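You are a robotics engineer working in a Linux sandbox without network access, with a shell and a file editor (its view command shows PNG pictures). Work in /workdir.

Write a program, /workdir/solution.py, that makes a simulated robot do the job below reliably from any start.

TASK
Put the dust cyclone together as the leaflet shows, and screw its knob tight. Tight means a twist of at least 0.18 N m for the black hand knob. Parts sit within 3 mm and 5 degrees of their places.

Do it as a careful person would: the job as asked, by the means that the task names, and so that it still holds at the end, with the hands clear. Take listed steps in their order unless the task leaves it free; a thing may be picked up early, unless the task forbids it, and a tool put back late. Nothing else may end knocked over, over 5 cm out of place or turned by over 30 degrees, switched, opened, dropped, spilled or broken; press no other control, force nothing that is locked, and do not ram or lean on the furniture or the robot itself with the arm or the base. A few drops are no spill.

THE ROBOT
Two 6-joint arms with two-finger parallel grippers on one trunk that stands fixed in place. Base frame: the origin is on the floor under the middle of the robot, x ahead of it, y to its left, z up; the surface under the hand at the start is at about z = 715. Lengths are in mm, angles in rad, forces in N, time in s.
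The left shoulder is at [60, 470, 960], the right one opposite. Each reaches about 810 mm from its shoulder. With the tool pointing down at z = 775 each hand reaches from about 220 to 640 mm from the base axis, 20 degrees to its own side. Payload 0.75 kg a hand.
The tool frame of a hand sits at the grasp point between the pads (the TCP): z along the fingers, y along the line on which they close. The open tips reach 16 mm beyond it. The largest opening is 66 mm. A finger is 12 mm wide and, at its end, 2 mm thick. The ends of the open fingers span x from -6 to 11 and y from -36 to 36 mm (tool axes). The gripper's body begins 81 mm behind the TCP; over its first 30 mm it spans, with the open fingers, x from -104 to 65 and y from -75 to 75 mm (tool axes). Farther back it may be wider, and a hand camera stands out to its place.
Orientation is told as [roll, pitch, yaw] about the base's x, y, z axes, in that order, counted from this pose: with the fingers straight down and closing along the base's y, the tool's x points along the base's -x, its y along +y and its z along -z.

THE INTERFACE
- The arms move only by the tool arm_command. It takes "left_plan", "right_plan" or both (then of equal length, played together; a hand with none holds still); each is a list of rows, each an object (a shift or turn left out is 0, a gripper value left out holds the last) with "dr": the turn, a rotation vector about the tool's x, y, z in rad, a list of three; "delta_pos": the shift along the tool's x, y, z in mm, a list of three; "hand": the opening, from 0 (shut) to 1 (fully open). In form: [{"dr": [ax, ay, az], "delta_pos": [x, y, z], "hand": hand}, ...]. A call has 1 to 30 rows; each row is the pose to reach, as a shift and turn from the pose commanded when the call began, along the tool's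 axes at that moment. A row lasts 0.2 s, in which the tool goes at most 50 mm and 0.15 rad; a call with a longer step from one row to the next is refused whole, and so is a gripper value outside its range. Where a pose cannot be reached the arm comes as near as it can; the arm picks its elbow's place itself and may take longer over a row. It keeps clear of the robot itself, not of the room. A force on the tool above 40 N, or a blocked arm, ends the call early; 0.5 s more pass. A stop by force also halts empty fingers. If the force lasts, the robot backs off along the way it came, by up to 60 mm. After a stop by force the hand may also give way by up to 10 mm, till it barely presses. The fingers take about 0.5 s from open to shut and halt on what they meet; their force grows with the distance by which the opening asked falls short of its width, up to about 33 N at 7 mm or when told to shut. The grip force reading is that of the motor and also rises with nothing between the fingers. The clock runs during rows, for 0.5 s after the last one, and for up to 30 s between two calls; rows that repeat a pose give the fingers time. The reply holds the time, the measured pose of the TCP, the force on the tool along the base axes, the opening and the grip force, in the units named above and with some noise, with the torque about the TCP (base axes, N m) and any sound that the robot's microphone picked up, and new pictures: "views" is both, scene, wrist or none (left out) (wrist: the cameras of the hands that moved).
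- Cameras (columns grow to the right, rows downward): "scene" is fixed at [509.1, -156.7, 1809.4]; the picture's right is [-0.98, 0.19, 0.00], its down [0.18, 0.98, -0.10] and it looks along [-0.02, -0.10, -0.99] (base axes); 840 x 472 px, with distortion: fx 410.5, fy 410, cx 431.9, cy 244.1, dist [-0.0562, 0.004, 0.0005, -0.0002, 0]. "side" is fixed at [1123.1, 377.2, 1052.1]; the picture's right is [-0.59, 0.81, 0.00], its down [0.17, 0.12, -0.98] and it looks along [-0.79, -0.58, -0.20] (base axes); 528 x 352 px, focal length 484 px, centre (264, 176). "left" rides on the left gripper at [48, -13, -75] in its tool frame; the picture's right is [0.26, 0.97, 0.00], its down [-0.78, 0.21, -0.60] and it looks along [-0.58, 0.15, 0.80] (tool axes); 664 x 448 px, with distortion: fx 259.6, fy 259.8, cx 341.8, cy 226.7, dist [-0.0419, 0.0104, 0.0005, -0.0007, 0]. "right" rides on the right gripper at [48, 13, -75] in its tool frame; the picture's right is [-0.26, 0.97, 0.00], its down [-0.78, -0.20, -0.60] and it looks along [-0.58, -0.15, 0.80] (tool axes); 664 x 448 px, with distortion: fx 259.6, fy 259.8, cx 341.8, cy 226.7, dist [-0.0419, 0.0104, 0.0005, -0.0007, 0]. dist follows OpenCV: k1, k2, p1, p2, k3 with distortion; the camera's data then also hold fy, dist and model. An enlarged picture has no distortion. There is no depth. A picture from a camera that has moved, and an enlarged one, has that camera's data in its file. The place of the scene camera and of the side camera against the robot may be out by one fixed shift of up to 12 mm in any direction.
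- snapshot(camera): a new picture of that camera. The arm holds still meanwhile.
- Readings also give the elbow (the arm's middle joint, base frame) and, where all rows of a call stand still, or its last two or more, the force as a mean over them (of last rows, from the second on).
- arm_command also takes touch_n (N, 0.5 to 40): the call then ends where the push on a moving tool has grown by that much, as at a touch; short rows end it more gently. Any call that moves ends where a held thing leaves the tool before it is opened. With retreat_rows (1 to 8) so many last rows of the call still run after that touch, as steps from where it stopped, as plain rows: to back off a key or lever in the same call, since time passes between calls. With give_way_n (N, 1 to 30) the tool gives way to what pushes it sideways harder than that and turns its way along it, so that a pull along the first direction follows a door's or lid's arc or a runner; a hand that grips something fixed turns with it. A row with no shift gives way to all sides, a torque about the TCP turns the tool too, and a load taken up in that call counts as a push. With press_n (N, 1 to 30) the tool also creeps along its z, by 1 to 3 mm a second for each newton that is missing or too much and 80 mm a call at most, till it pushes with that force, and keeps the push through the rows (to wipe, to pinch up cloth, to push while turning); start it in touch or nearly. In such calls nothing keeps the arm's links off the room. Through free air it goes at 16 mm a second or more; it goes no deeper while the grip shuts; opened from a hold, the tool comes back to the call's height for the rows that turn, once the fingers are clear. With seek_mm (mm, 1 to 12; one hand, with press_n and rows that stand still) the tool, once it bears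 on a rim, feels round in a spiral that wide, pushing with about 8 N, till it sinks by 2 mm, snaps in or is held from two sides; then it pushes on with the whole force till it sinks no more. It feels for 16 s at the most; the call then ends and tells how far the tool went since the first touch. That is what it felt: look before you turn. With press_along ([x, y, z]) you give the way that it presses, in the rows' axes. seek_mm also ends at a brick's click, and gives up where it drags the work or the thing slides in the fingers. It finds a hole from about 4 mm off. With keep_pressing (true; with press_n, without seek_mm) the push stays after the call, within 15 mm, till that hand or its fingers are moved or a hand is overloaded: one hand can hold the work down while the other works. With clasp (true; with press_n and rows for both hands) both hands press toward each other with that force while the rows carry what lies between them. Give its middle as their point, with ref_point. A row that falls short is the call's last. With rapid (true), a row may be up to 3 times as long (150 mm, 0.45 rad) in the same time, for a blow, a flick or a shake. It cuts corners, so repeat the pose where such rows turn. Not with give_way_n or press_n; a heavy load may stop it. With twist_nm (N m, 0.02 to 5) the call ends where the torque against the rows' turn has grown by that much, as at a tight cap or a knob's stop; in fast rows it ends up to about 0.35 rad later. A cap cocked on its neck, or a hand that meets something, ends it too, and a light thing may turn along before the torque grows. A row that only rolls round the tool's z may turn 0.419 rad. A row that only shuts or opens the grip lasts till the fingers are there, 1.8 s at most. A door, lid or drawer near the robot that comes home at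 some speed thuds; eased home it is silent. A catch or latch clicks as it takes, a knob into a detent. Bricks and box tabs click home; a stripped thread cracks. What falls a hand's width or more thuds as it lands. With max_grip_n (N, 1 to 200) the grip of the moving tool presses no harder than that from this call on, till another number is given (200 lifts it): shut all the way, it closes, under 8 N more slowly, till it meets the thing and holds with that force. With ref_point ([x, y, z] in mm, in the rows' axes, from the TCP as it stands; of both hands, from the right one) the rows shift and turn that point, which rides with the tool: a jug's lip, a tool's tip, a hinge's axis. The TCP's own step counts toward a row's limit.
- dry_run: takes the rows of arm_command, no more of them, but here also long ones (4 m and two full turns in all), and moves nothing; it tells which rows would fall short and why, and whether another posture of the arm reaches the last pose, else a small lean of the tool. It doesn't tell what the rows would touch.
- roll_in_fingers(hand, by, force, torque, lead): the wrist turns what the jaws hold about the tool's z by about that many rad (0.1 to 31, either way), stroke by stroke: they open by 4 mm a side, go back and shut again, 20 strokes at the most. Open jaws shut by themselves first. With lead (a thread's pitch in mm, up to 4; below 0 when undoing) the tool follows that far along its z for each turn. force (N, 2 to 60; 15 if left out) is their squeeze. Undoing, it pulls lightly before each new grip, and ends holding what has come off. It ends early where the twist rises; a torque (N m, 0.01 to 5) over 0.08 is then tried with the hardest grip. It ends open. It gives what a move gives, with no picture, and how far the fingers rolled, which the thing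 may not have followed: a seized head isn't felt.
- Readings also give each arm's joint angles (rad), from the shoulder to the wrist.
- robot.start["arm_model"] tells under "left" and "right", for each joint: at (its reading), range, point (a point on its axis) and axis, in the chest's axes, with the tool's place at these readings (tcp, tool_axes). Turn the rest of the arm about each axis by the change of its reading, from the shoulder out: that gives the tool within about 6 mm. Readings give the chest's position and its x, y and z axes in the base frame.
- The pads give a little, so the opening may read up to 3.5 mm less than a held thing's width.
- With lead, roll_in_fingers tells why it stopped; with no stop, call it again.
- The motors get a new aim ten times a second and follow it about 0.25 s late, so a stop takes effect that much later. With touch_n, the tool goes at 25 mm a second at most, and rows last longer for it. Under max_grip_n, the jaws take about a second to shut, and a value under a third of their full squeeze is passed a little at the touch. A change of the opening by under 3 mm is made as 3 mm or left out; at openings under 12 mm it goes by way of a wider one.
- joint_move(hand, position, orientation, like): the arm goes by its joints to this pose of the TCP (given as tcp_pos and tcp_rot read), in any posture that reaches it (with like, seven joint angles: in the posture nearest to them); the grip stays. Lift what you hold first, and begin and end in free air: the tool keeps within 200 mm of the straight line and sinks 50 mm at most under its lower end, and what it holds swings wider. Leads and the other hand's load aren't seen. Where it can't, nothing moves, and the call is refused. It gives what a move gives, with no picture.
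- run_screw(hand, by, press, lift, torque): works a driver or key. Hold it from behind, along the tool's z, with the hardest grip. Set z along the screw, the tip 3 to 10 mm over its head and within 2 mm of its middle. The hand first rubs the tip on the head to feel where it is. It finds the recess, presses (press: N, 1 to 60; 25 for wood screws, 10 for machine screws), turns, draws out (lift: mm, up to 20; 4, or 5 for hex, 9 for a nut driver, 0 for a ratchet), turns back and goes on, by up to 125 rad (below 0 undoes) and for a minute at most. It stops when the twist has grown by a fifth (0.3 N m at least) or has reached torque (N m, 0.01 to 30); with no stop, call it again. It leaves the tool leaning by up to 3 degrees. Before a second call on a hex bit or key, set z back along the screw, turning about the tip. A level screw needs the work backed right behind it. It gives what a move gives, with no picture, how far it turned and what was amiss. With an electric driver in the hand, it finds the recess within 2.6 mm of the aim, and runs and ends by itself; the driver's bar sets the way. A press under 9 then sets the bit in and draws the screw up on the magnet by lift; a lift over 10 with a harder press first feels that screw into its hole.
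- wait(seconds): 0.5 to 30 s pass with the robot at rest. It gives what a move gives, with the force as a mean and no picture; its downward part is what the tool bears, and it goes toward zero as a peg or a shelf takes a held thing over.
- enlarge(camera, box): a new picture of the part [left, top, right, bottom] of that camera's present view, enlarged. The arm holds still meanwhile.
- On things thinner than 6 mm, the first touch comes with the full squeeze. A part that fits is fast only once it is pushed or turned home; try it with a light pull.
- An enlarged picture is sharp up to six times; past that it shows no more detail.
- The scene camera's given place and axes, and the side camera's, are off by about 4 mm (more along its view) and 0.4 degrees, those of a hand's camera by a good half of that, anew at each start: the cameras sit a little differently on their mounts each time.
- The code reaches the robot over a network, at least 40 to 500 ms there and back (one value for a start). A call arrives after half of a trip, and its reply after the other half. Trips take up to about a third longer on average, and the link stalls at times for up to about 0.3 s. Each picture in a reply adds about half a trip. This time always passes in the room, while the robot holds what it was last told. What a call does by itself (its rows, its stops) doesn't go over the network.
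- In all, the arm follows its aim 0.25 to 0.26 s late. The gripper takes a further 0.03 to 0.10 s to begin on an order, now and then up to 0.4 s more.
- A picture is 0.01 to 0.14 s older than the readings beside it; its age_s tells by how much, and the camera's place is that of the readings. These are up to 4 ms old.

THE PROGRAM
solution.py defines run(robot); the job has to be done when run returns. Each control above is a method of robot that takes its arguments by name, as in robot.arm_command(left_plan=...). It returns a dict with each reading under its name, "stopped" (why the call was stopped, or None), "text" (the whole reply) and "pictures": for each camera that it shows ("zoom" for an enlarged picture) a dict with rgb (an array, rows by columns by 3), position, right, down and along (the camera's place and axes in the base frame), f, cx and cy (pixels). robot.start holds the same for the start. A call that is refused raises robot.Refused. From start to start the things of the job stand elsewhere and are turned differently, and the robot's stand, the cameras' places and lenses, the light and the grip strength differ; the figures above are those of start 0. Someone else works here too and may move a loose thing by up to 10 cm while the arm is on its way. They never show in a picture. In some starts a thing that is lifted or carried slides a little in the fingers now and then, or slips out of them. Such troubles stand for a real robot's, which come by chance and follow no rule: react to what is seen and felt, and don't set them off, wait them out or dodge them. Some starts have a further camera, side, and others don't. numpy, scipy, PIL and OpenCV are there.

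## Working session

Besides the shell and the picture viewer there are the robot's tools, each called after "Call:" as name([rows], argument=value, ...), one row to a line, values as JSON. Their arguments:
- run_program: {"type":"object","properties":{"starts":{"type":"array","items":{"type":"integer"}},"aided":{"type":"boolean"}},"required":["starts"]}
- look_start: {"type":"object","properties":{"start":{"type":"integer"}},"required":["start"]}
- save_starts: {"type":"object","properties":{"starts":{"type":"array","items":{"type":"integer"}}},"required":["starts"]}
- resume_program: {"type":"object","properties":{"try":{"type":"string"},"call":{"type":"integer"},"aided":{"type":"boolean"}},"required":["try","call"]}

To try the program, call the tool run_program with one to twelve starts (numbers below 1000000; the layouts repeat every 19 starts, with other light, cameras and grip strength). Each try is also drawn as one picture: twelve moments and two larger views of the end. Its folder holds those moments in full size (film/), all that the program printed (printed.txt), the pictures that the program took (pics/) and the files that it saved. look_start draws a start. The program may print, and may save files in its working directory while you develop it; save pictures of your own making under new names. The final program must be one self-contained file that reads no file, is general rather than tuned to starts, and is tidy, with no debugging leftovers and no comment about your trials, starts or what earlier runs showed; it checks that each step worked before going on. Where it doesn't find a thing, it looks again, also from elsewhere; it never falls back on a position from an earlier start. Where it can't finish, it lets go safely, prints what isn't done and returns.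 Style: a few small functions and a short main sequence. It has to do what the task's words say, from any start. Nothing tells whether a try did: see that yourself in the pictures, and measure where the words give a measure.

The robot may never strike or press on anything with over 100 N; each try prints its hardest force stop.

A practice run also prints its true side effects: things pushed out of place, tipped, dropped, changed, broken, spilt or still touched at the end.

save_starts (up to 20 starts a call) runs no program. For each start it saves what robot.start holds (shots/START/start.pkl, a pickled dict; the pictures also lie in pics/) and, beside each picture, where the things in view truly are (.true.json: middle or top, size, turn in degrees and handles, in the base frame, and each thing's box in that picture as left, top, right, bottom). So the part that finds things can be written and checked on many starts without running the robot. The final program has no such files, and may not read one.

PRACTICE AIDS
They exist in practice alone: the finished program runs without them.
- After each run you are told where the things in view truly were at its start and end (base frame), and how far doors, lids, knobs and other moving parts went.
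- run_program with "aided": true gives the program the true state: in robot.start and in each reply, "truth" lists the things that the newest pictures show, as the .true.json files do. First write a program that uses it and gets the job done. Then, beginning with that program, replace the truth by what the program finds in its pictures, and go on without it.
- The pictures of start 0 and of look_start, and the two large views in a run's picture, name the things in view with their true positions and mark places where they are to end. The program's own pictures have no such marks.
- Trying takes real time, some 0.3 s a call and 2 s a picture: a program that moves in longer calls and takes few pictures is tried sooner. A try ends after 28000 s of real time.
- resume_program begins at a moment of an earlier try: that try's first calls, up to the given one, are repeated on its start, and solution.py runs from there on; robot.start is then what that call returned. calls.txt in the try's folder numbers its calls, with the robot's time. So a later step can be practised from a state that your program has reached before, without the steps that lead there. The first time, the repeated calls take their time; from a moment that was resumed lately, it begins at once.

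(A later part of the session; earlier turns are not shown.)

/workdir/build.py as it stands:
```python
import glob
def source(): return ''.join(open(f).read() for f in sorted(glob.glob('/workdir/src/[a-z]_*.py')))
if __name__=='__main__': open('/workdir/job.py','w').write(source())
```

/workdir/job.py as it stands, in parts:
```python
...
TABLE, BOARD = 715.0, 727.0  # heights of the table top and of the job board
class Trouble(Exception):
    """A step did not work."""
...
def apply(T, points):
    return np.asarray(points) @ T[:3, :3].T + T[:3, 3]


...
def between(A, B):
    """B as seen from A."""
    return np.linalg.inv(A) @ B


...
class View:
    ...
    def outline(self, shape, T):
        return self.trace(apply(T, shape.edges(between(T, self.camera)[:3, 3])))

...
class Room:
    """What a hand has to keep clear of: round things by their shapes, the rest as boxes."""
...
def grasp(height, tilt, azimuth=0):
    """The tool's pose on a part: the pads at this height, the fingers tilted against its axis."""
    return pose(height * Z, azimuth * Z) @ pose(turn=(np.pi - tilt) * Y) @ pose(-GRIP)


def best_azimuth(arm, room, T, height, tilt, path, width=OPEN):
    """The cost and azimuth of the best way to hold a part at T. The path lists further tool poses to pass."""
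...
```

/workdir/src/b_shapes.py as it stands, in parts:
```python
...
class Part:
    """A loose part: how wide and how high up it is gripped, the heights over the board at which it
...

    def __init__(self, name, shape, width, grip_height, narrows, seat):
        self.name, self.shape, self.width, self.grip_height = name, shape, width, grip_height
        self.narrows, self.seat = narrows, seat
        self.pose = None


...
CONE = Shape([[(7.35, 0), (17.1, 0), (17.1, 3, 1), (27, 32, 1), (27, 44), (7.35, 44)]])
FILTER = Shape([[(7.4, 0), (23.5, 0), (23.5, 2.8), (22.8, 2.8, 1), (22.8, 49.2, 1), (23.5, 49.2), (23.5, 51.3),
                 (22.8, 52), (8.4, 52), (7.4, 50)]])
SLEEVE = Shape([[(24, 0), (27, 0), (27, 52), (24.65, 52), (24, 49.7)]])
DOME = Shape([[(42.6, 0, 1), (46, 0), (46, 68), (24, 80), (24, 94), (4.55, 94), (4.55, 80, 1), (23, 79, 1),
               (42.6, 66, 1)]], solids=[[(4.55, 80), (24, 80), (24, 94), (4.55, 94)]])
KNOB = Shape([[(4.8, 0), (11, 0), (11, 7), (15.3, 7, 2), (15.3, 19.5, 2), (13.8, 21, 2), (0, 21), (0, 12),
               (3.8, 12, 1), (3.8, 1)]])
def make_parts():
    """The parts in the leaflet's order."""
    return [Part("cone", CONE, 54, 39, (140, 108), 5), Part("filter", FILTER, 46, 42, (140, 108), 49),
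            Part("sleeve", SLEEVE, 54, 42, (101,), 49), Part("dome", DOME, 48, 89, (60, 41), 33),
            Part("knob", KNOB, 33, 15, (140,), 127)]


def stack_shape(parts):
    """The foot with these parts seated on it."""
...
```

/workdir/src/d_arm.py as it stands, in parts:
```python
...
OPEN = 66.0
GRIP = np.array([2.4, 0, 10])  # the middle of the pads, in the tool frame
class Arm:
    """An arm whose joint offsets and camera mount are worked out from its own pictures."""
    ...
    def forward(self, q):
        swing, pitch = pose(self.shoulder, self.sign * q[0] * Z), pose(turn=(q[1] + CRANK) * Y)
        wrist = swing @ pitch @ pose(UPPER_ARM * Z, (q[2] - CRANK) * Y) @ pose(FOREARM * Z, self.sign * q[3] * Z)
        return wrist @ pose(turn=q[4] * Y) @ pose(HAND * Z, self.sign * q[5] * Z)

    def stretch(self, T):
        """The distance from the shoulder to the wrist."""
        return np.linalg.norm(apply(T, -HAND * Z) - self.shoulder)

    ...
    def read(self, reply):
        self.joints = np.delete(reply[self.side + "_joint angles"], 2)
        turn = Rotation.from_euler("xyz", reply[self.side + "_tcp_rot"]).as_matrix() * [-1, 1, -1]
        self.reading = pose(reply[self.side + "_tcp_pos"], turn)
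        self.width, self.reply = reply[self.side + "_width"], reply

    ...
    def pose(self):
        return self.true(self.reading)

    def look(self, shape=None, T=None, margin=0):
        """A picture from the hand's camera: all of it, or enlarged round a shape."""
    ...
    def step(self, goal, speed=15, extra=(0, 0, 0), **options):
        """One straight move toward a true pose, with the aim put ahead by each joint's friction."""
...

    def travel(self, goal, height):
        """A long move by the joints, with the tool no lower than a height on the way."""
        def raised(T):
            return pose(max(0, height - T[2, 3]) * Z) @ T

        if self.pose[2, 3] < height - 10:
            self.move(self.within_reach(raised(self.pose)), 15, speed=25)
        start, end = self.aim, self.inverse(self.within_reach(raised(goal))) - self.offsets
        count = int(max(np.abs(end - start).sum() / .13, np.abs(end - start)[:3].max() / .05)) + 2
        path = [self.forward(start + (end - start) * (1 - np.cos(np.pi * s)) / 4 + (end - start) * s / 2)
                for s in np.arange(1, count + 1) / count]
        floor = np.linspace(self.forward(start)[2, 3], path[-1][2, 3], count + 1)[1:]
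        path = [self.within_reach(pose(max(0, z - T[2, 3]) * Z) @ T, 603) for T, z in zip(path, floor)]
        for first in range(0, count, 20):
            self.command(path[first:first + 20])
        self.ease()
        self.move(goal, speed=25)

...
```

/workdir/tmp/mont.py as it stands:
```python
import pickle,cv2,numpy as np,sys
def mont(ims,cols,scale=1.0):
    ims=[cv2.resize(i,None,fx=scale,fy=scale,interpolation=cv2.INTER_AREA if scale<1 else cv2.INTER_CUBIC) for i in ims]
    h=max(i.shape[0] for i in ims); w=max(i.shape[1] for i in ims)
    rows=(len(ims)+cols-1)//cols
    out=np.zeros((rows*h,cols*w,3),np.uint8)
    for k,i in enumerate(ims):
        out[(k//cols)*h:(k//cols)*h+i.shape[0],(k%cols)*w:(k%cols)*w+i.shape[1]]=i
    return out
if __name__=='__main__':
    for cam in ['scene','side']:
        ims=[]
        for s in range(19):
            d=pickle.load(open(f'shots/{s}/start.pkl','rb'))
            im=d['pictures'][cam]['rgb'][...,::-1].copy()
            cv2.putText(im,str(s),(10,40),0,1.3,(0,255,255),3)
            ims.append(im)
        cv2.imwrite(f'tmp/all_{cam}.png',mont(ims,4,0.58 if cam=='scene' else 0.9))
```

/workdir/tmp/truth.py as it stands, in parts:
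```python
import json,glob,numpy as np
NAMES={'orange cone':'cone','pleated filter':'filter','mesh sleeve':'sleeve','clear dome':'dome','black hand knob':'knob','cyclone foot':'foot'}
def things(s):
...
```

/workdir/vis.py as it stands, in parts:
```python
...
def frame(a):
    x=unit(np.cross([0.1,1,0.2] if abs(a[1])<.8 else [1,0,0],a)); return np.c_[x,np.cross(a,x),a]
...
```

```bash
cd /workdir && cat > src/f_job.py <<'E'


# ---------------------------------------------------------------- the job

CARRY = BOARD + 175  # the height at which a part's underside, or an empty hand, travels


def view_pose(arm, target, distance, tilt, swing=0):
    """A tool pose from which the camera sees a point clear of the fingers; it leans as far as the reach asks."""
    out = target - arm.shoulder
    for more in np.arange(0, 1, .05):
        T = pose(target, (np.arctan2(out[1], out[0]) + swing) * Z) @ pose(turn=(np.pi - tilt - more) * Y)
        T = T @ pose(distance * np.array([.24, .07 * arm.sign, -.97]) - arm.mount[:3, 3])
        if arm.stretch(T) < 580:
            break
    return T


class Job:
    def __init__(self, robot):
        self.robot = robot
        self.arms = [Arm(robot, "left"), Arm(robot, "right")]
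        self.loose, self.seated, self.foot = make_parts(), [], None
        self.parked = set()

    def park(self, arm):
        if arm not in self.parked:
            arm.travel(pose(arm.shoulder + [330, arm.sign * 90, 110]) @ pose(turn=np.pi * Y), CARRY + 80, 30)
            self.parked.add(arm)

    def use(self, arm):
        """Gets the other arm out of this one's way."""
        for other in self.arms:
            if other is not arm:
                self.park(other)
        self.parked.discard(arm)

    def sight_foot(self, arm, reach, sway):
        shape = stack_shape(self.seated)
        view = arm.look(shape, self.foot, reach + 5)
        quality, T = locate(view, shape, self.foot, reach, sway)
        if quality > .4:
            arm.sightings.append((arm.joints, between(arm.forward(arm.joints + arm.offsets), T)))
            self.foot = calibrate(self.arms)
        return quality

    def calibrate(self, arm):
        self.use(arm)
        for tilt, swing in ((.15, 0), (.45, .6), (.45, -.6), (0, 0)):
            arm.travel(view_pose(arm, apply(self.foot, 60 * Z), 260, tilt, swing), CARRY + 20, 15)
            first = not arm.sightings
            self.sight_foot(arm, 45 if first else 20, .1 if first else .04)

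    def room(self, without):
        things = [(p.shape, p.pose) for p in self.loose if p is not without]
        return Room(self.foot, things + [(stack_shape(self.seated), self.foot)])

    def plan(self, part):
        """The arm, the tilt of its fingers and their azimuths at the pick and on the post."""
        room, plans = self.room(part), []
        seat = self.foot @ pose(part.release * Z)
        tilts = [0] if part.shape is KNOB else np.radians([0, 5, -5, 10, -10, 15, 20, -20, 25, 30, -30, 40, -40])
        for arm, tilt in itertools.product(self.arms, tilts):
            cost, there = best_azimuth(arm, room, part.pose, part.grip_height, tilt, lambda T: [T, T @ pose(-60 * Z)])
            more, here = best_azimuth(arm, room, seat, part.grip_height, tilt,
                                      lambda T: [T, pose((150 - part.release) * Z) @ T], part.width + 6)
            plans.append((cost + more + (tilt / .3) ** 2, arm, tilt, there, here))
        cost, *plan = min(plans, key=lambda p: p[0])
        if cost == np.inf:
            raise Trouble(f"no hand reaches the {part.name}")
        return plan

    def in_hand(self, arm, part, held):
        """The part's pose in the tool frame."""
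        view = arm.look(part.shape, arm.pose @ held, 8)
        quality, T = locate(view, part.shape, view.tool @ held, 5)
        return between(view.tool, T)

    def pick(self, arm, part, hold):
        self.use(arm)
        arm.travel(part.pose @ hold @ pose(-70 * Z), CARRY)
        quality, part.pose = locate(arm.look(part.shape, part.pose, 25), part.shape, part.pose, 20)
        arm.move(part.pose @ hold @ pose(-28 * Z), 2)
        quality, part.pose = locate(arm.look(part.shape, part.pose, 10), part.shape, part.pose, 5)
        arm.move(part.pose @ hold, 1.5, speed=8)
        arm.fingers(0, 20)
        held = between(arm.pose, part.pose)
        arm.move(pose(40 * Z) @ arm.pose, 10, speed=10)
        return self.in_hand(arm, part, held)

    def place(self, arm, part, held, hold):
        def tool(height):
            upright = self.foot @ pose(height * Z)
            facing = between(upright, upright @ hold @ held)
            return upright @ pose(turn=np.arctan2(facing[1, 0], facing[0, 0]) * Z) @ np.linalg.inv(held)

        def height():
            return between(self.foot, arm.pose @ held)[2, 3]

        arm.travel(tool(160), tool(CARRY - BOARD)[2, 3])
        held = self.in_hand(arm, part, held)
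        for narrow in part.narrows:
            arm.move(tool(narrow + 6), 1, held[:3, 3], 8, 12)
            arm.step(tool(narrow - 8), 3)
            print("narrow", narrow, between(self.foot, arm.pose @ held)[:3, 3])
            if height() > narrow - 4:
                arm.step(tool(narrow - 20), 3)
                print("narrow", narrow, between(self.foot, arm.pose @ held)[:3, 3])
        arm.step(tool(part.release), 5)
        print("down", between(self.foot, arm.pose @ held)[:3, 3])
        self.in_hand(arm, part, held)
        if part.shape is KNOB:
            return
        arm.fingers(part.width + 8)
        arm.move(pose((160 - part.release - part.grip_height + 20) * Z) @ arm.pose, 8, speed=10)
        arm.fingers(OPEN)

    def install(self, part):
        arm, tilt, there, here = self.plan(part)
        print(part.name, arm.side, np.degrees([tilt, there, here]))
        held = self.pick(arm, part, grasp(part.grip_height, tilt, there))
        self.place(arm, part, held, grasp(part.grip_height, tilt, here))
        self.loose.remove(part)
        self.seated.append(part)
        if part.shape is not KNOB:
            arm.travel(view_pose(arm, apply(self.foot, 70 * Z), 240, .35), CARRY, 15)
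            self.sight_foot(arm, 8, 0)
E
python3 - <<'E'
p='/workdir/src/d_arm.py'; s=open(p).read()
s=s.replace("def travel(self, goal, height):","def travel(self, goal, height, within=4):").replace("self.move(goal, speed=25)","self.move(goal, within, speed=25)")
open(p,'w').write(s)
p='/workdir/src/b_shapes.py'; s=open(p).read()
s=s.replace("narrows, seat):","narrows, seat, release):").replace("self.narrows, self.seat = narrows, seat","self.narrows, self.seat, self.release = narrows, seat, release")
s=s.replace('''    return [Part("cone", CONE, 54, 39, (140, 108), 5), Part("filter", FILTER, 46, 42, (140, 108), 49),
            Part("sleeve", SLEEVE, 54, 42, (101,), 49), Part("dome", DOME, 48, 89, (60, 41), 33),
            Part("knob", KNOB, 33, 15, (140,), 127)]''','''    return [Part("cone", CONE, 54, 40, (140, 108), 5, 17), Part("filter", FILTER, 46, 42, (140, 108), 49, 50),
            Part("sleeve", SLEEVE, 54, 42, (101,), 49, 50), Part("dome", DOME, 48, 89, (60,), 33, 33),
            Part("knob", KNOB, 33, 15, (), 127, 138)]''')
open(p,'w').write(s)
E
cat > hooks.py <<'E'
"dev logging around job.py"
import numpy as np, cv2, pickle, time, job
from job import *
np.set_printoptions(suppress=True,precision=2,linewidth=200)
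NAMES={'orange cone':'cone','pleated filter':'filter','mesh sleeve':'sleeve','clear dome':'dome','black hand knob':'knob','cyclone foot':'foot'}
LOG=[]; N=[0]
def name(shape):
    for k in 'FOOT CONE FILTER SLEEVE DOME KNOB'.split():
        if shape is getattr(job,k): return k.lower()
    return 'stack'
def overlay(view,shape,T,text=''):
    im=np.uint8(view.rgb[...,::-1]).copy()
    for u in view.outline(shape,T)[1]: cv2.circle(im,(int(u[0]*16),int(u[1]*16)),20,(0,255,0),-1,cv2.LINE_AA,4)
    cv2.putText(im,text,(5,25),0,.8,(0,255,255),2)
    return im
def tilt(T): return np.degrees(T[:2,2])
def install(verbose=True):
    _locate=job.locate
    def locate(view,shape,T,*a,**k):
        t0=time.time(); q,S=_locate(view,shape,T,*a,**k); N[0]+=1
        print(f'  [{N[0]}] locate {name(shape)} q={q:.2f} at',S[:3,3],'tilt',tilt(S),'moved',S[:3,3]-T[:3,3],'in tool',between(view.tool,S)[:3,3],f'{time.time()-t0:.1f}s')
        cv2.imwrite(f'o{N[0]:03d}.jpg',overlay(view,shape,S,f'{N[0]} {name(shape)} {q:.2f}'))
        LOG.append(dict(n=N[0],name=name(shape),lens={k:v for k,v in view.lens.items()},camera=view.camera,tool=view.tool,width=getattr(view,'width',None),T0=T,T=S,q=q))
        return q,S
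    job.locate=locate
    _move=Arm.move
    def move(self,goal,within=4.0,point=GRIP,*a,**k):
        n=self.calls if hasattr(self,'calls') else 0
        m=_move(self,goal,within,point,*a,**k)
        if verbose: print(f'  move {self.side} to',goal[:3,3],f'within {within} miss {m:.1f}',apply(self.pose,point)-apply(goal,point),'calls',self.calls-n,'t',self.reply['clock'])
        return m
    Arm.move=move
    _command=Arm.command
    def command(self,path,**o):
        self.calls=getattr(self,'calls',0)+1
        _command(self,path,**o)
        if self.reply['stopped']: print('  STOPPED',self.reply['stopped'])
    Arm.command=command
    _fingers=Arm.fingers
    def fingers(self,*a,**k):
        _fingers(self,*a,**k); print('  fingers',a,self.width,self.reply[self.side+'_finger_force'],'t',self.reply['clock'])
    Arm.fingers=fingers
    _cal=job.calibrate
    def calibrate(arms):
        F=_cal(arms)
        res=[[(between(F,a.forward(q+a.offsets)@s)@[0,0,100,1])[:3]-[0,0,100] for q,s in a.sightings] for a in arms]
        print('  calib foot',F[:3,3],[np.degrees(a.offsets) for a in arms],'res',[np.abs(r).max(0) if r else None for r in res])
        return F
    job.calibrate=calibrate
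def truth(robot):
    return {NAMES.get(t['name'],t['name']):t for t in robot.start['truth']}
def save(): pickle.dump(LOG,open('log.pkl','wb'))
E
cat > solution.py <<'E'
import sys,os,time; sys.path.insert(0,'/workdir')
import hooks
from job import *
def run(robot):
    hooks.install()
    J=Job(robot); th=hooks.truth(robot)
    J.foot=pose(np.r_[np.add(th['foot']['centre'][:2],[19.5,0]),BOARD])
    for p in J.loose: p.pose=pose(np.array(th[p.name]['centre'])-p.shape.height/2*Z)
    try:
        for arm in J.arms: J.calibrate(arm)
        for p in list(J.loose): J.install(p)
    finally: hooks.save()
E
python3 build.py
```

```text
(no output)
```

Call:
run_program(starts=[17], aided=true)

```text
start 17: the program ran to its end; ended at 384 s after 215 calls; force stops 0; side effects: cy knob is still touched; picture: runs/009_start17/film.png
truly, at the start (base frame, mm): orange cone middle [410.0, 70.0, 749.0], turned 94.0 degrees; pleated filter middle [335.0, 213.0, 753.0], turned 10.0 degrees; mesh sleeve middle [395.0, -120.0, 753.0], turned 4.0 degrees; clear dome middle [365.0, -225.0, 774.0], turned -90.0 degrees; black hand knob middle [384.0, 135.0, 737.0], turned -119.0 degrees; cyclone foot middle [354.0, -20.0, 797.0], turned -90.0 degrees; grey job board middle [335.0, -20.0, 729.0], turned -90.0 degrees; black hand vacuum plug middle [545.0, -50.0, 734.0], turned -25.0 degrees; hand vacuum cord middle [526.0, -325.0, 721.0]; grit crumb middle [626.0, 61.0, 718.0], turned -130.0 degrees; steel parts dish middle [650.0, 225.0, 723.0], turned 94.0 degrees
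truly, at the end (base frame, mm): orange cone middle [374.0, -21.0, 754.0], turned 86.0 degrees; pleated filter middle [374.0, -21.0, 802.0], turned 75.0 degrees; mesh sleeve middle [373.0, -20.0, 802.0], turned 5.0 degrees; clear dome middle [374.0, -20.0, 807.0], turned -2.0 degrees; black hand knob middle [378.0, -25.0, 877.0], turned -56.0 degrees; cyclone foot middle [355.0, -21.0, 796.0], turned -91.0 degrees; grey job board middle [335.0, -20.0, 729.0], turned -90.0 degrees; black hand vacuum plug middle [545.0, -50.0, 734.0], turned -25.0 degrees; grit crumb middle [628.0, 34.0, 718.0], turned 107.0 degrees; grit crumb middle [626.0, 61.0, 718.0], turned -130.0 degrees; grit crumb middle [627.0, 75.0, 718.0], turned 71.0 degrees; cyclone leaflet middle [342.0, -550.0, 848.0], turned -96.0 degrees; grit crumb middle [652.0, 77.0, 717.0], turned 108.0 degrees; hand vacuum cord middle [526.0, -325.0, 721.0]; hand vacuum switch middle [711.0, -350.0, 864.0], turned to -11.0 degrees (shut -11.0, open 11.0); silver hand vacuum middle [634.0, -343.0, 797.0], turned 85.0 degrees
truly, parts that move: hand vacuum switch turns from -11 (shut) to 11 (open) degrees: -11 at the start, -11 to -11 on the way, -11 at the end; dust cup release button slides from 0 (shut) to 3 (open) mm: -0 at the start, -0 to -0 on the way, -0 at the end; fan rotor turns from 0 (shut) to 360 (open) degrees: -0 at the start, -0 to -0 on the way, -0 at the end
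 tool [17.79 -0.23 97.45] 0.1s
  move right to [ 362.28 -226.58  998.15] within 15 miss 4.4 [-4.09 -0.55 -2.93] calls 1 t 307.3
  move right to [373.94 -20.4  983.15] within 4 miss 1.0 [-0.43  0.64 -1.18] calls 2 t 316.5
  [30] locate dome q=0.48 at [373.21 -20.76 883.06] tilt [-0.01 -0.01] moved [-0.16 -0.08  0.1 ] in tool [17.91 -0.14 97.32] 0.1s
  move right to [373.89 -20.36 889.05] within 1 miss 0.9 [-0.85 -0.25  0.31] calls 11 t 332.6
narrow 60 [ 1.5   0.86 52.68]
down [ 0.62  0.79 34.05]
  [31] locate dome q=0.52 at [374.03 -21.21 758.01] tilt [ 0.04 -0.05] moved [-0.22 -0.5   0.  ] in tool [18.45 -0.2  97.22] 0.1s
  fingers (56,) 56.3 0.0 t 338.3
  move right to [373.75 -20.   913.41] within 8 miss 1.5 [-0.94 -0.95 -1.34] calls 1 t 340.7
  fingers (66.0,) 66.1 0.1 t 342.1
  move right to [335.04 -66.2  935.77] within 15 miss 2.2 [-0.49  1.67  2.78] calls 1 t 346.3
  [32] locate stack q=0.25 at [374.25 -21.23 724.66] tilt [0.18 0.09] moved [ 0.66 -0.47  0.57] in tool [ 20.44  -7.   220.89] 0.4s
knob left [  0. 310.  50.]
  move right to [334.49 -64.61 982.  ] within 15 miss 2.1 [-1.33 -1.57  0.8 ] calls 1 t 348.7
  move right to [ 390.2 -380.  1069.8] within 30 miss 3.1 [-2.36 -1.94  0.68] calls 1 t 353.9
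  move left to [385.54 133.16 821.5 ] within 4 miss 1.9 [ 1.29 -1.13  1.44] calls 1 t 359.6
  [33] locate knob q=0.21 at [380.78 135.88 729.13] tilt [-0.78  0.58] moved [-3.22  0.88  2.63] in tool [ 8.33 -2.1  93.55] 0.1s
  move left to [381.91 134.88 782.16] within 2 miss 1.8 [-0.42  1.66 -1.01] calls 3 t 363.9
  [34] locate knob q=0.18 at [381.04 137.06 728.  ] tilt [-0.22  0.61] moved [ 0.25  1.19 -1.13] in tool [ 2.61  0.3  52.86] 0.1s
  move left to [383.28 136.79 753.01] within 1.5 miss 1.0 [ 0.03 -0.28  1.96] calls 1 t 366.3
  fingers (0, 20) 32.4 18.6 t 368.9
  move left to [383.76 136.29 793.91] within 10 miss 2.7 [-1.57  1.92 -2.26] calls 1 t 370.9
  [35] locate knob q=0.17 at [381.5  139.06 763.09] tilt [ 0.77 -1.31] moved [ 1.54  0.34 -2.74] in tool [ 1.81  1.21 28.6 ] 0.1s
  move left to [382.25 138.15 927.75] within 15 miss 3.4 [-2.51  2.02 -2.26] calls 1 t 373.4
  move left to [374.61 -20.17 912.75] within 4 miss 3.3 [ 1.1  -1.45 -5.44] calls 1 t 381.7
  [36] locate knob q=0.22 at [374.41 -23.16 879.73] tilt [0.   0.81] moved [-0.4  -0.75  1.37] in tool [ 2.61  1.   27.22] 0.1s
down [  3.21  -3.23 141.29]
  [37] locate knob q=0.20 at [380.81 -22.09 860.24] tilt [-3.67  0.8 ] moved [ 4.16  1.6  -4.98] in tool [-1.09 -0.95 32.43] 0.1s
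```

View /workdir/runs/009_start17/film.png

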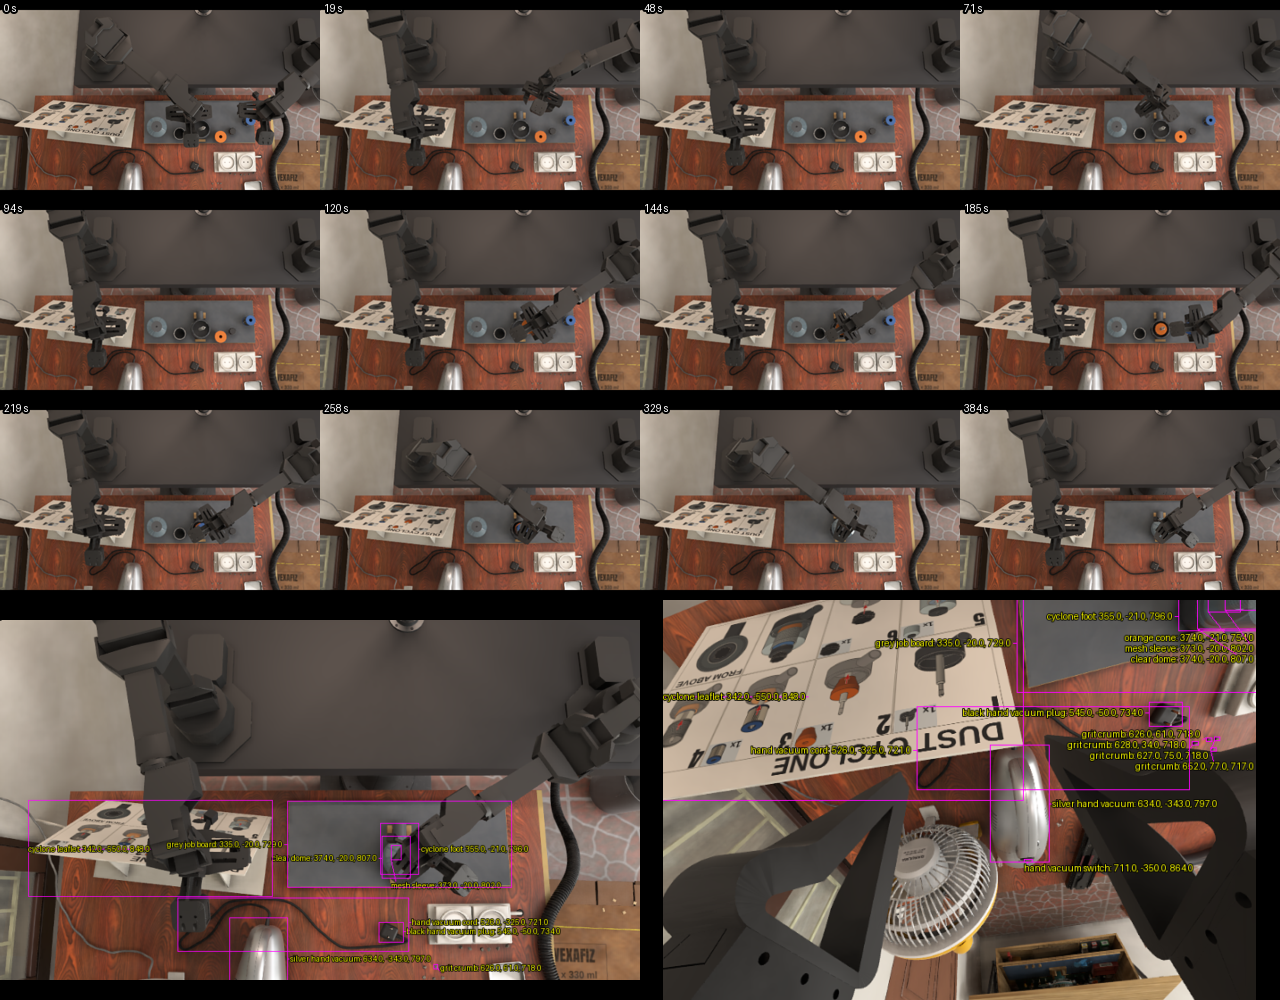

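```bash
cd /workdir && cat runs/009_start17/printed.txt | cut -c1-230 | head -150; cat > tmp/ov.py <<'E'
import sys,glob,cv2
from mont import mont
d=glob.glob(f'/workdir/runs/{sys.argv[1]}*')[0]
ns=[int(a) for a in sys.argv[4:]]
fs=[f'{d}/o{n:03d}.jpg' for n in ns] if ns else sorted(glob.glob(d+'/o*.jpg'))
ims=[cv2.imread(f) for f in fs]
s=float(sys.argv[3])
ims=[cv2.resize(i,None,fx=s/max(i.shape),fy=s/max(i.shape),interpolation=cv2.INTER_AREA) for i in ims]
cv2.imwrite('/workdir/tmp/a.png',mont(ims,int(sys.argv[2])))
E
python3 tmp/ov.py 009 8 250
```

```text
  move right to [ 390.2 -380.  1069.8] within 30 miss 1.8 [-1.7  -0.42 -0.6 ] calls 1 t 5.8
  move left to [345.78  12.95 963.82] within 15 miss 2.3 [ 0.1   0.24 -4.51] calls 1 t 10.9
  [1] locate stack q=0.49 at [381.67 -23.4  726.99] tilt [-1.64 -0.03] moved [ 8.17 -3.4  -0.01] in tool [-15.96   9.65 236.75] 2.4s
  calib foot [369.39 -22.67 726.87] [array([ 0.  , -0.24,  0.21,  1.36,  0.85,  0.19]), array([-0.,  0.,  0.,  0., -0.,  0.])] res [array([0.  , 0.  , 0.03]), None]
  move left to [281.83   9.31 943.17] within 15 miss 1.7 [ 1.1   0.35 -2.43] calls 1 t 21.0
  [2] locate stack q=0.49 at [370.58 -23.49 728.23] tilt [-0.27  1.04] moved [ 1.19 -0.82  1.36] in tool [  8.29   3.48 231.98] 0.8s
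  calib foot [367.57 -23.55 725.91] [array([ 0.  , -0.14,  0.3 ,  1.68,  0.75, -1.93]), array([-0.,  0.,  0., -0., -0.,  0.])] res [array([0.61, 0.7 , 0.48]), None]
  move left to [365.97  69.64 942.21] within 15 miss 1.0 [ 0.15 -0.43 -1.74] calls 1 t 30.5
  [3] locate stack q=0.48 at [364.71 -26.05 724.94] tilt [0.53 0.17] moved [-2.86 -2.5  -0.96] in tool [  8.69   3.5  234.97] 0.9s
  calib foot [367.33 -26.01 724.54] [array([ 0.  ,  0.03,  0.3 ,  1.73,  0.37, -2.6 ]), array([-0.,  0.,  0.,  0., -0.,  0.])] res [array([0.61, 0.93, 0.55]), None]
  move left to [344.77  -0.22 963.27] within 15 miss 1.4 [ 0.69  1.12 -0.98] calls 1 t 39.9
  [4] locate stack q=0.49 at [368.16 -26.46 723.6 ] tilt [-0.14  0.13] moved [ 0.83 -0.45 -0.94] in tool [-11.67   4.01 240.56] 0.8s
  calib foot [367.22 -25.84 724.5 ] [array([ 0.  , -0.  ,  0.31,  1.75,  0.43, -2.62]), array([ 0., -0.,  0.,  0., -0., -0.])] res [array([0.86, 1.09, 0.67]), None]
  move left to [345.28   1.04 982.  ] within 15 miss 0.8 [-0.06  0.12 -1.65] calls 1 t 42.4
  move left to [ 390.2  380.  1069.8] within 30 miss 3.3 [-0.79  3.08 -1.84] calls 1 t 49.4
  move right to [340.05 -52.81 953.6 ] within 15 miss 3.0 [ 1.65 -1.51 -3.89] calls 1 t 55.0
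  [5] locate stack q=0.53 at [381.27 -19.83 728.68] tilt [-2.01  0.28] moved [14.05  6.    4.18] in tool [-19.87 -11.06 226.  ] 2.5s
  calib foot [372.49 -22.39 724.51] [array([-0.62, -0.03,  0.34,  1.75,  0.42, -2.61]), array([-0.67,  0.04,  0.46,  1.78,  0.38,  0.32])] res [array([0.88, 1.11, 0.65]), array([0.  , 0.03, 0.  ])]
  move right to [ 364.69 -108.25  934.94] within 15 miss 0.8 [ 0.51  0.52 -0.73] calls 1 t 65.2
  [6] locate stack q=0.52 at [369.94 -22.14 723.17] tilt [1.02 0.03] moved [-2.55  0.25 -1.34] in tool [ 14.13  -3.89 227.87] 0.9s
  calib foot [374.02 -21.39 724.34] [array([-0.8 , -0.02,  0.36,  1.75,  0.4 , -2.61]), array([-0.98,  0.32, -0.  ,  1.97,  0.53, -1.88])] res [array([0.86, 1.11, 0.65]), array([0.18, 0.18, 0.37])]
  move right to [291.14 -45.12 934.77] within 15 miss 1.8 [ 1.17 -0.97 -1.9 ] calls 1 t 75.2
  [7] locate stack q=0.53 at [375.23 -20.67 725.09] tilt [-0.39  0.01] moved [1.21 0.72 0.75] in tool [ 12.01  -5.61 224.49] 0.9s
  calib foot [372.72 -22.28 724.04] [array([-0.64,  0.01,  0.37,  1.75,  0.37, -2.61]), array([-0.99,  0.03,  0.55,  2.13,  0.27, -1.97])] res [array([0.82, 1.09, 0.65]), array([0.25, 0.31, 0.42])]
  move right to [360.13 -28.05 956.86] within 15 miss 0.4 [ 0.37  0.01 -0.2 ] calls 1 t 85.1
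  [8] locate stack q=0.51 at [373.4  -21.05 724.11] tilt [ 0.04 -0.03] moved [0.68 1.23 0.07] in tool [-13.49  -6.52 232.37] 0.9s
  calib foot [374.25 -21.25 724.24] [array([-0.82, -0.01,  0.37,  1.75,  0.39, -2.61]), array([-1.06,  0.32,  0.05,  2.12,  0.5 , -1.95])] res [array([0.85, 1.1 , 0.65]), array([0.28, 0.46, 0.26])]
cone left [ 10. 310. 300.]
  move right to [361.57 -27.66 982.  ] within 15 miss 1.2 [ 0.39  0.27 -2.29] calls 1 t 88.0
  move right to [ 390.2 -380.  1069.8] within 30 miss 2.0 [-1.24 -1.42 -1.28] calls 1 t 95.4
  move left to [402.59  78.83 846.2 ] within 4 miss 1.9 [-1.18  1.05 -2.15] calls 1 t 101.4
  [9] locate cone q=0.87 at [410.27  69.72 724.02] tilt [ 0.2  -0.19] moved [ 0.27 -0.28 -2.98] in tool [  8.07  -0.24 119.33] 0.1s
  move left to [407.86  72.73 801.88] within 2 miss 1.6 [-0.27 -1.59  0.28] calls 4 t 106.9
  [10] locate cone q=0.78 at [410.45  69.94 723.78] tilt [ 0.   -0.14] moved [ 0.18  0.22 -0.24] in tool [11.36  1.35 77.15] 0.0s
  move left to [410.83  69.31 774.04] within 1.5 miss 1.1 [-1.03 -0.27 -0.72] calls 3 t 111.6
  fingers (0, 20) 52.9 18.4 t 113.2
  move left to [410.59  68.19 814.53] within 10 miss 4.0 [-1.72  2.36 -5.55] calls 1 t 115.0
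  [11] locate cone q=0.57 at [408.62  71.45 758.75] tilt [ 0.08 -0.52] moved [-0.17 -0.58  0.45] in tool [ 9.67  0.24 49.37] 0.0s
  move left to [408.94  70.45 949.53] within 15 miss 3.0 [-1.09  2.38 -2.79] calls 1 t 117.4
  move left to [374.75 -22.61 934.53] within 4 miss 3.4 [ 2.94 -1.72  0.7 ] calls 1 t 121.5
  [12] locate cone q=0.53 at [378.21 -23.91 884.57] tilt [-0.5   0.26] moved [-0.11 -0.   -0.01] in tool [ 9.72  0.14 49.37] 0.0s
  move left to [374.77 -22.61 920.54] within 1 miss 0.8 [0.63 0.32 0.86] calls 2 t 124.3
narrow 140 [ -2.58   3.74 121.77]
  move left to [374.77 -22.61 888.54] within 1 miss 0.6 [-0.2   0.5   0.49] calls 7 t 135.8
narrow 108 [  0.22  -0.38 104.46]
narrow 108 [ 0.33 -0.66 94.17]
down [ 1.01 -1.63 21.94]
  [13] locate cone q=0.42 at [375.36 -22.74 746.08] tilt [ 0.41 -1.04] moved [-0.5   0.98  0.09] in tool [10.79  0.2  49.1 ] 0.0s
  fingers (62,) 61.9 0.0 t 145.4
  move left to [375.61 -24.4  919.09] within 8 miss 2.1 [0.54 2.02 0.36] calls 1 t 149.2
  fingers (66.0,) 66.1 0.0 t 150.4
  move left to [335.26  31.94 942.48] within 15 miss 1.4 [ 0.45 -1.08  1.47] calls 1 t 155.4
  [14] locate stack q=0.43 at [375.91 -22.65 724.71] tilt [-0.18  0.24] moved [ 1.66 -1.4   0.47] in tool [ 15.2    5.04 228.72] 0.2s
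  calib foot [373.59 -20.76 724.09] [array([-0.78, -0.17,  0.66,  1.75,  0.3 , -2.58]), array([-0.97,  0.34,  0.06,  2.12,  0.49, -1.95])] res [array([1.3 , 1.45, 0.59]), array([0.28, 0.46, 0.25])]
filter left [ 10. 240. 300.]
  move left to [340.76 222.98 848.2 ] within 4 miss 1.0 [-0.62  0.47 -1.14] calls 3 t 166.7
  [15] locate filter q=0.50 at [330.76 211.48 723.26] tilt [ 0.21 -0.1 ] moved [-4.24 -1.52 -3.74] in tool [  7.8   -2.5  124.36] 0.1s
  move left to [333.25 214.97 803.1 ] within 2 miss 1.6 [-0.17 -1.34 -1.51] calls 1 t 169.0
  [16] locate filter q=0.52 at [330.42 211.64 723.44] tilt [ 0.28 -0.09] moved [-0.34  0.16  0.17] in tool [12.55 -0.97 76.26] 0.1s
  move left to [330.34 211.03 775.7 ] within 1.5 miss 1.3 [-0.47 -0.91 -1.64] calls 3 t 173.5
  fingers (0, 20) 44.3 18.4 t 175.9
  move left to [330.4  209.19 814.86] within 10 miss 0.6 [ 0.04 -0.63 -0.1 ] calls 1 t 177.7
  [17] locate filter q=0.57 at [332.69 209.4  764.32] tilt [0.13 1.  ] moved [ 2.13 -0.23  1.  ] in tool [11.99  0.89 49.06] 0.1s
  move left to [330.45 208.57 949.46] within 15 miss 0.7 [ 0.74 -0.08  0.  ] calls 1 t 180.2
  move left to [375.35 -24.24 934.46] within 4 miss 3.2 [ 1.49 -1.39  4.99] calls 1 t 189.5
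  [18] locate filter q=0.48 at [375.92 -23.01 888.87] tilt [-0.36  0.18] moved [-0.02  0.07 -0.09] in tool [12.08  0.91 49.14] 0.1s
  move left to [375.37 -24.27 920.56] within 1 miss 0.4 [-0.23  0.01  0.54] calls 5 t 196.4
narrow 140 [  1.14  -1.79 130.8 ]
  move left to [375.37 -24.27 888.56] within 1 miss 0.8 [ 0.39 -0.47 -0.94] calls 7 t 207.7
narrow 108 [  0.78   0.76 102.53]
down [ 0.89 -0.84 54.83]
  [19] locate filter q=0.26 at [374.63 -22.51 772.74] tilt [ 0.53 -0.09] moved [-0.48  0.   -6.04] in tool [13.33  0.56 55.06] 0.1s
  fingers (54,) 54.4 0.1 t 215.6
  move left to [376.05 -24.87 917.21] within 8 miss 2.4 [-0.4   2.3  -1.03] calls 1 t 218.8
  fingers (66.0,) 66.1 0.0 t 220.2
  move left to [334.63  32.44 942.33] within 15 miss 1.7 [-0.28  1.18  2.24] calls 1 t 225.2
  [20] locate stack q=0.33 at [374.45 -21.92 724.48] tilt [-0.17  0.19] moved [ 0.85 -1.16  0.39] in tool [ 13.03   3.68 229.78] 0.3s
sleeve right [ 5. 50. 60.]
  move left to [334.3   33.65 982.  ] within 15 miss 4.1 [-2.14  3.02  3.46] calls 1 t 227.6
  move left to [ 390.2  380.  1069.8] within 30 miss 3.3 [-0.69  3.19  0.5 ] calls 1 t 233.2
  move right to [ 392.06 -123.51  848.9 ] within 4 miss 2.9 [ 2.1  -1.64 -2.21] calls 1 t 238.8
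  [21] locate sleeve q=0.47 at [ 394.94 -120.84  723.96] tilt [-0.43 -0.32] moved [-0.06 -0.84 -3.04] in tool [  5.6    2.58 122.37] 0.1s
  move right to [ 393.77 -122.01  804.01] within 2 miss 1.6 [-0.04 -0.94 -2.6 ] calls 4 t 244.6
  [22] locate sleeve q=0.36 at [ 394.97 -120.96  723.72] tilt [-0.6  -0.19] moved [ 0.03 -0.13 -0.23] in tool [ 4.24  0.36 77.62] 0.1s
  move right to [ 395.21 -119.84  775.9 ] within 1.5 miss 0.6 [-0.55  0.22  0.35] calls 2 t 248.1
  fingers (0, 20) 53.3 19.3 t 249.7
  move right to [ 395.36 -119.38  816.34] within 10 miss 1.6 [-0.79 -1.36 -0.8 ] calls 1 t 251.7
  [23] locate sleeve q=0.42 at [ 393.91 -122.96  763.07] tilt [-0.39  0.26] moved [-0.19  0.05  0.44] in tool [ 6.51  0.14 51.79] 0.1s
  move right to [ 394.58 -120.69  951.26] within 15 miss 2.1 [-1.33 -0.68 -2.98] calls 1 t 254.2
  move right to [374.6  -19.13 936.26] within 4 miss 3.4 [1.28 2.02 4.7 ] calls 1 t 258.4
  [24] locate sleeve q=0.34 at [375.54 -18.61 888.21] tilt [-0.74 -0.52] moved [ 0.29  0.16 -0.16] in tool [ 6.23 -0.03 51.98] 0.1s
  move right to [374.54 -19.23 883.41] within 1 miss 0.3 [ 0.07  0.2  -0.53] calls 9 t 271.1
narrow 101 [ 1.48 -0.28 91.12]
down [ 1.19  0.23 51.65]
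  [25] locate sleeve q=0.36 at [374.75 -20.41 775.59] tilt [ 0.07 -0.48] moved [ 0.    0.47 -0.29] in tool [ 5.85  0.2  52.3 ] 0.1s
  fingers (62,) 62.3 0.1 t 278.3
  move right to [375.75 -19.36 915.56] within 8 miss 1.8 [-0.55 -0.38 -3.27] calls 1 t 281.3
  fingers (66.0,) 66.1 0.0 t 282.5
  move right to [335.04 -66.2  935.77] within 15 miss 0.9 [ 0.3  -0.62 -1.2 ] calls 1 t 287.3
  [26] locate stack q=0.30 at [374.22 -22.62 724.83] tilt [0.24 0.46] moved [ 0.63 -1.86  0.73] in tool [ 17.52  -6.37 216.96] 0.3s
dome right [ 10. 330.  60.]
  move right to [ 355.02 -219.24  895.2 ] within 4 miss 2.1 [ 0.18 -0.96  3.73] calls 1 t 294.2
  [27] locate dome q=0.58 at [ 364.41 -226.54  724.53] tilt [0.05 0.25] moved [-0.59 -1.54 -2.47] in tool [ 19.5   -1.85 173.29] 0.2s
  move right to [ 360.85 -223.85  851.36] within 2 miss 1.8 [-1.76 -0.25  0.23] calls 1 t 296.4
  [28] locate dome q=0.52 at [ 364.49 -226.37  724.62] tilt [0.02 0.29] moved [0.09 0.17 0.1 ] in tool [ 16.7    0.13 125.48] 0.1s
  move right to [ 365.08 -226.16  823.89] within 1.5 miss 0.2 [-0.02  0.04 -0.43] calls 3 t 301.0
  fingers (0, 20) 47.3 19.0 t 303.0
  move right to [ 365.02 -225.27  863.75] within 10 miss 3.3 [-2.86 -1.36 -1.56] calls 1 t 304.8
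  [29] locate dome q=0.52 at [ 361.39 -226.47  763.41] tilt [0.62 0.35] moved [0.16 1.17 0.07] in tool [17.79 -0.23 97.45] 0.1s
  move right to [ 362.28 -226.58  998.15] within 15 miss 4.4 [-4.09 -0.55 -2.93] calls 1 t 307.3
  move right to [373.94 -20.4  983.15] within 4 miss 1.0 [-0.43  0.64 -1.18] calls 2 t 316.5
  [30] locate dome q=0.48 at [373.21 -20.76 883.06] tilt [-0.01 -0.01] moved [-0.16 -0.08  0.1 ] in tool [17.91 -0.14 97.32] 0.1s
  move right to [373.89 -20.36 889.05] within 1 miss 0.9 [-0.85 -0.25  0.31] calls 11 t 332.6
narrow 60 [ 1.5   0.86 52.68]
down [ 0.62  0.79 34.05]
  [31] locate dome q=0.52 at [374.03 -21.21 758.01] tilt [ 0.04 -0.05] moved [-0.22 -0.5   0.  ] in tool [18.45 -0.2  97.22] 0.1s
  fingers (56,) 56.3 0.0 t 338.3
  move right to [373.75 -20.   913.41] within 8 miss 1.5 [-0.94 -0.95 -1.34] calls 1 t 340.7
  fingers (66.0,) 66.1 0.1 t 342.1
  move right to [335.04 -66.2  935.77] within 15 miss 2.2 [-0.49  1.67  2.78] calls 1 t 346.3
  [32] locate stack q=0.25 at [374.25 -21.23 724.66] tilt [0.18 0.09] moved [ 0.66 -0.47  0.57] in tool [ 20.44  -7.   220.89] 0.4s
knob left [  0. 310.  50.]
  move right to [334.49 -64.61 982.  ] within 15 miss 2.1 [-1.33 -1.57  0.8 ] calls 1 t 348.7
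  move right to [ 390.2 -380.  1069.8] within 30 miss 3.1 [-2.36 -1.94  0.68] calls 1 t 353.9
  move left to [385.54 133.16 821.5 ] within 4 miss 1.9 [ 1.29 -1.13  1.44] calls 1 t 359.6
  [33] locate knob q=0.21 at [380.78 135.88 729.13] tilt [-0.78  0.58] moved [-3.22  0.88  2.63] in tool [ 8.33 -2.1  93.55] 0.1s
  move left to [381.91 134.88 782.16] within 2 miss 1.8 [-0.42  1.66 -1.01] calls 3 t 363.9
  [34] locate knob q=0.18 at [381.04 137.06 728.  ] tilt [-0.22  0.61] moved [ 0.25  1.19 -1.13] in tool [ 2.61  0.3  52.86] 0.1s
  move left to [383.28 136.79 753.01] within 1.5 miss 1.0 [ 0.03 -0.28  1.96] calls 1 t 366.3
  fingers (0, 20) 32.4 18.6 t 368.9
  move left to [383.76 136.29 793.91] within 10 miss 2.7 [-1.57  1.92 -2.26] calls 1 t 370.9
  [35] locate knob q=0.17 at [381.5  139.06 763.09] tilt [ 0.77 -1.31] moved [ 1.54  0.34 -2.74] in tool [ 1.81  1.21 28.6 ] 0.1s
  move left to [382.25 138.15 927.75] within 15 miss 3.4 [-2.51  2.02 -2.26] calls 1 t 373.4
  move left to [374.61 -20.17 912.75] within 4 miss 3.3 [ 1.1  -1.45 -5.44] calls 1 t 381.7
  [36] locate knob q=0.22 at [374.41 -23.16 879.73] tilt [0.   0.81] moved [-0.4  -0.75  1.37] in tool [ 2.61  1.   27.22] 0.1s
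down [  3.21  -3.23 141.29]
  [37] locate knob q=0.20 at [380.81 -22.09 860.24] tilt [-3.67  0.8 ] moved [ 4.16  1.6  -4.98] in tool [-1.09 -0.95 32.43] 0.1s
```

View /workdir/tmp/a.png

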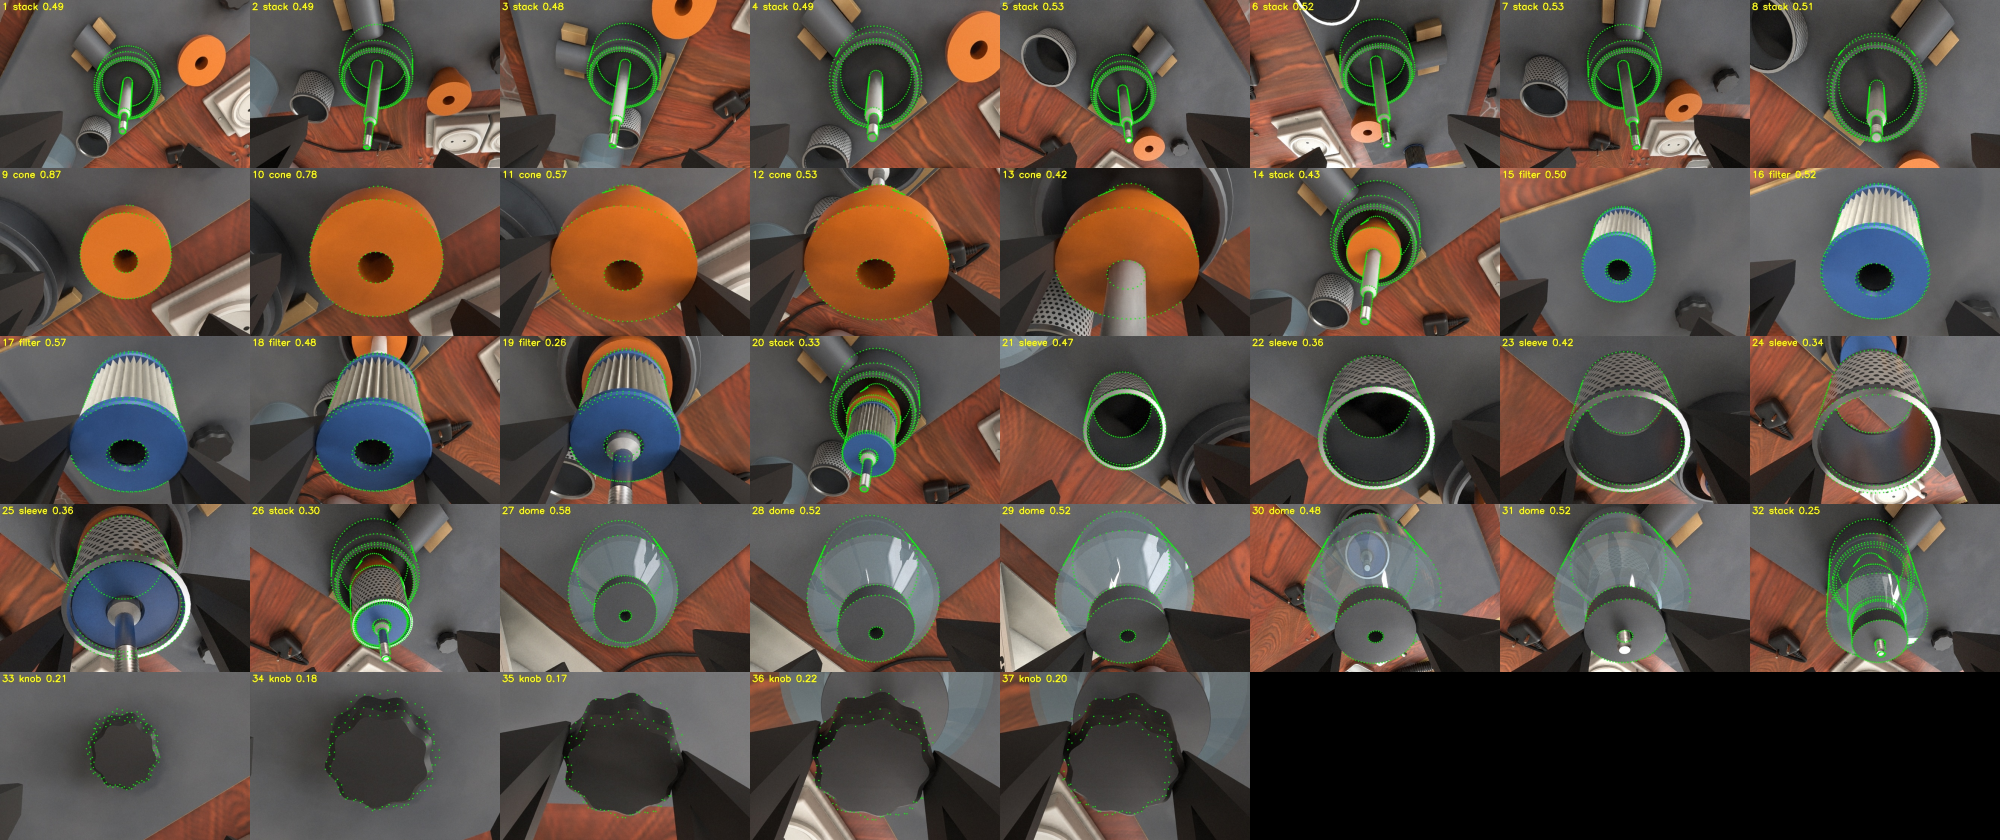

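```bash
cd /workdir && python3 - <<'E'
import pickle,cv2,numpy as np,sys
sys.path.insert(0,'tmp'); from mont import mont
L=pickle.load(open('runs/009_start17/log.pkl','rb'))
ims=[]
for e in L:
    if e['n'] in (33,34,35,36):
        im=e['lens']['rgb'][...,::-1].astype(np.float32); print(im.shape,e['lens']['f'])
        ims.append(np.uint8(np.clip((im/255)**.6*330,0,255)))
cv2.imwrite('tmp/a.png',mont(ims,2,1))
E
```

```text
(447, 664, 3) 809.1
(447, 664, 3) 1005.7
(447, 664, 3) 906.1
(447, 664, 3) 920.8
```

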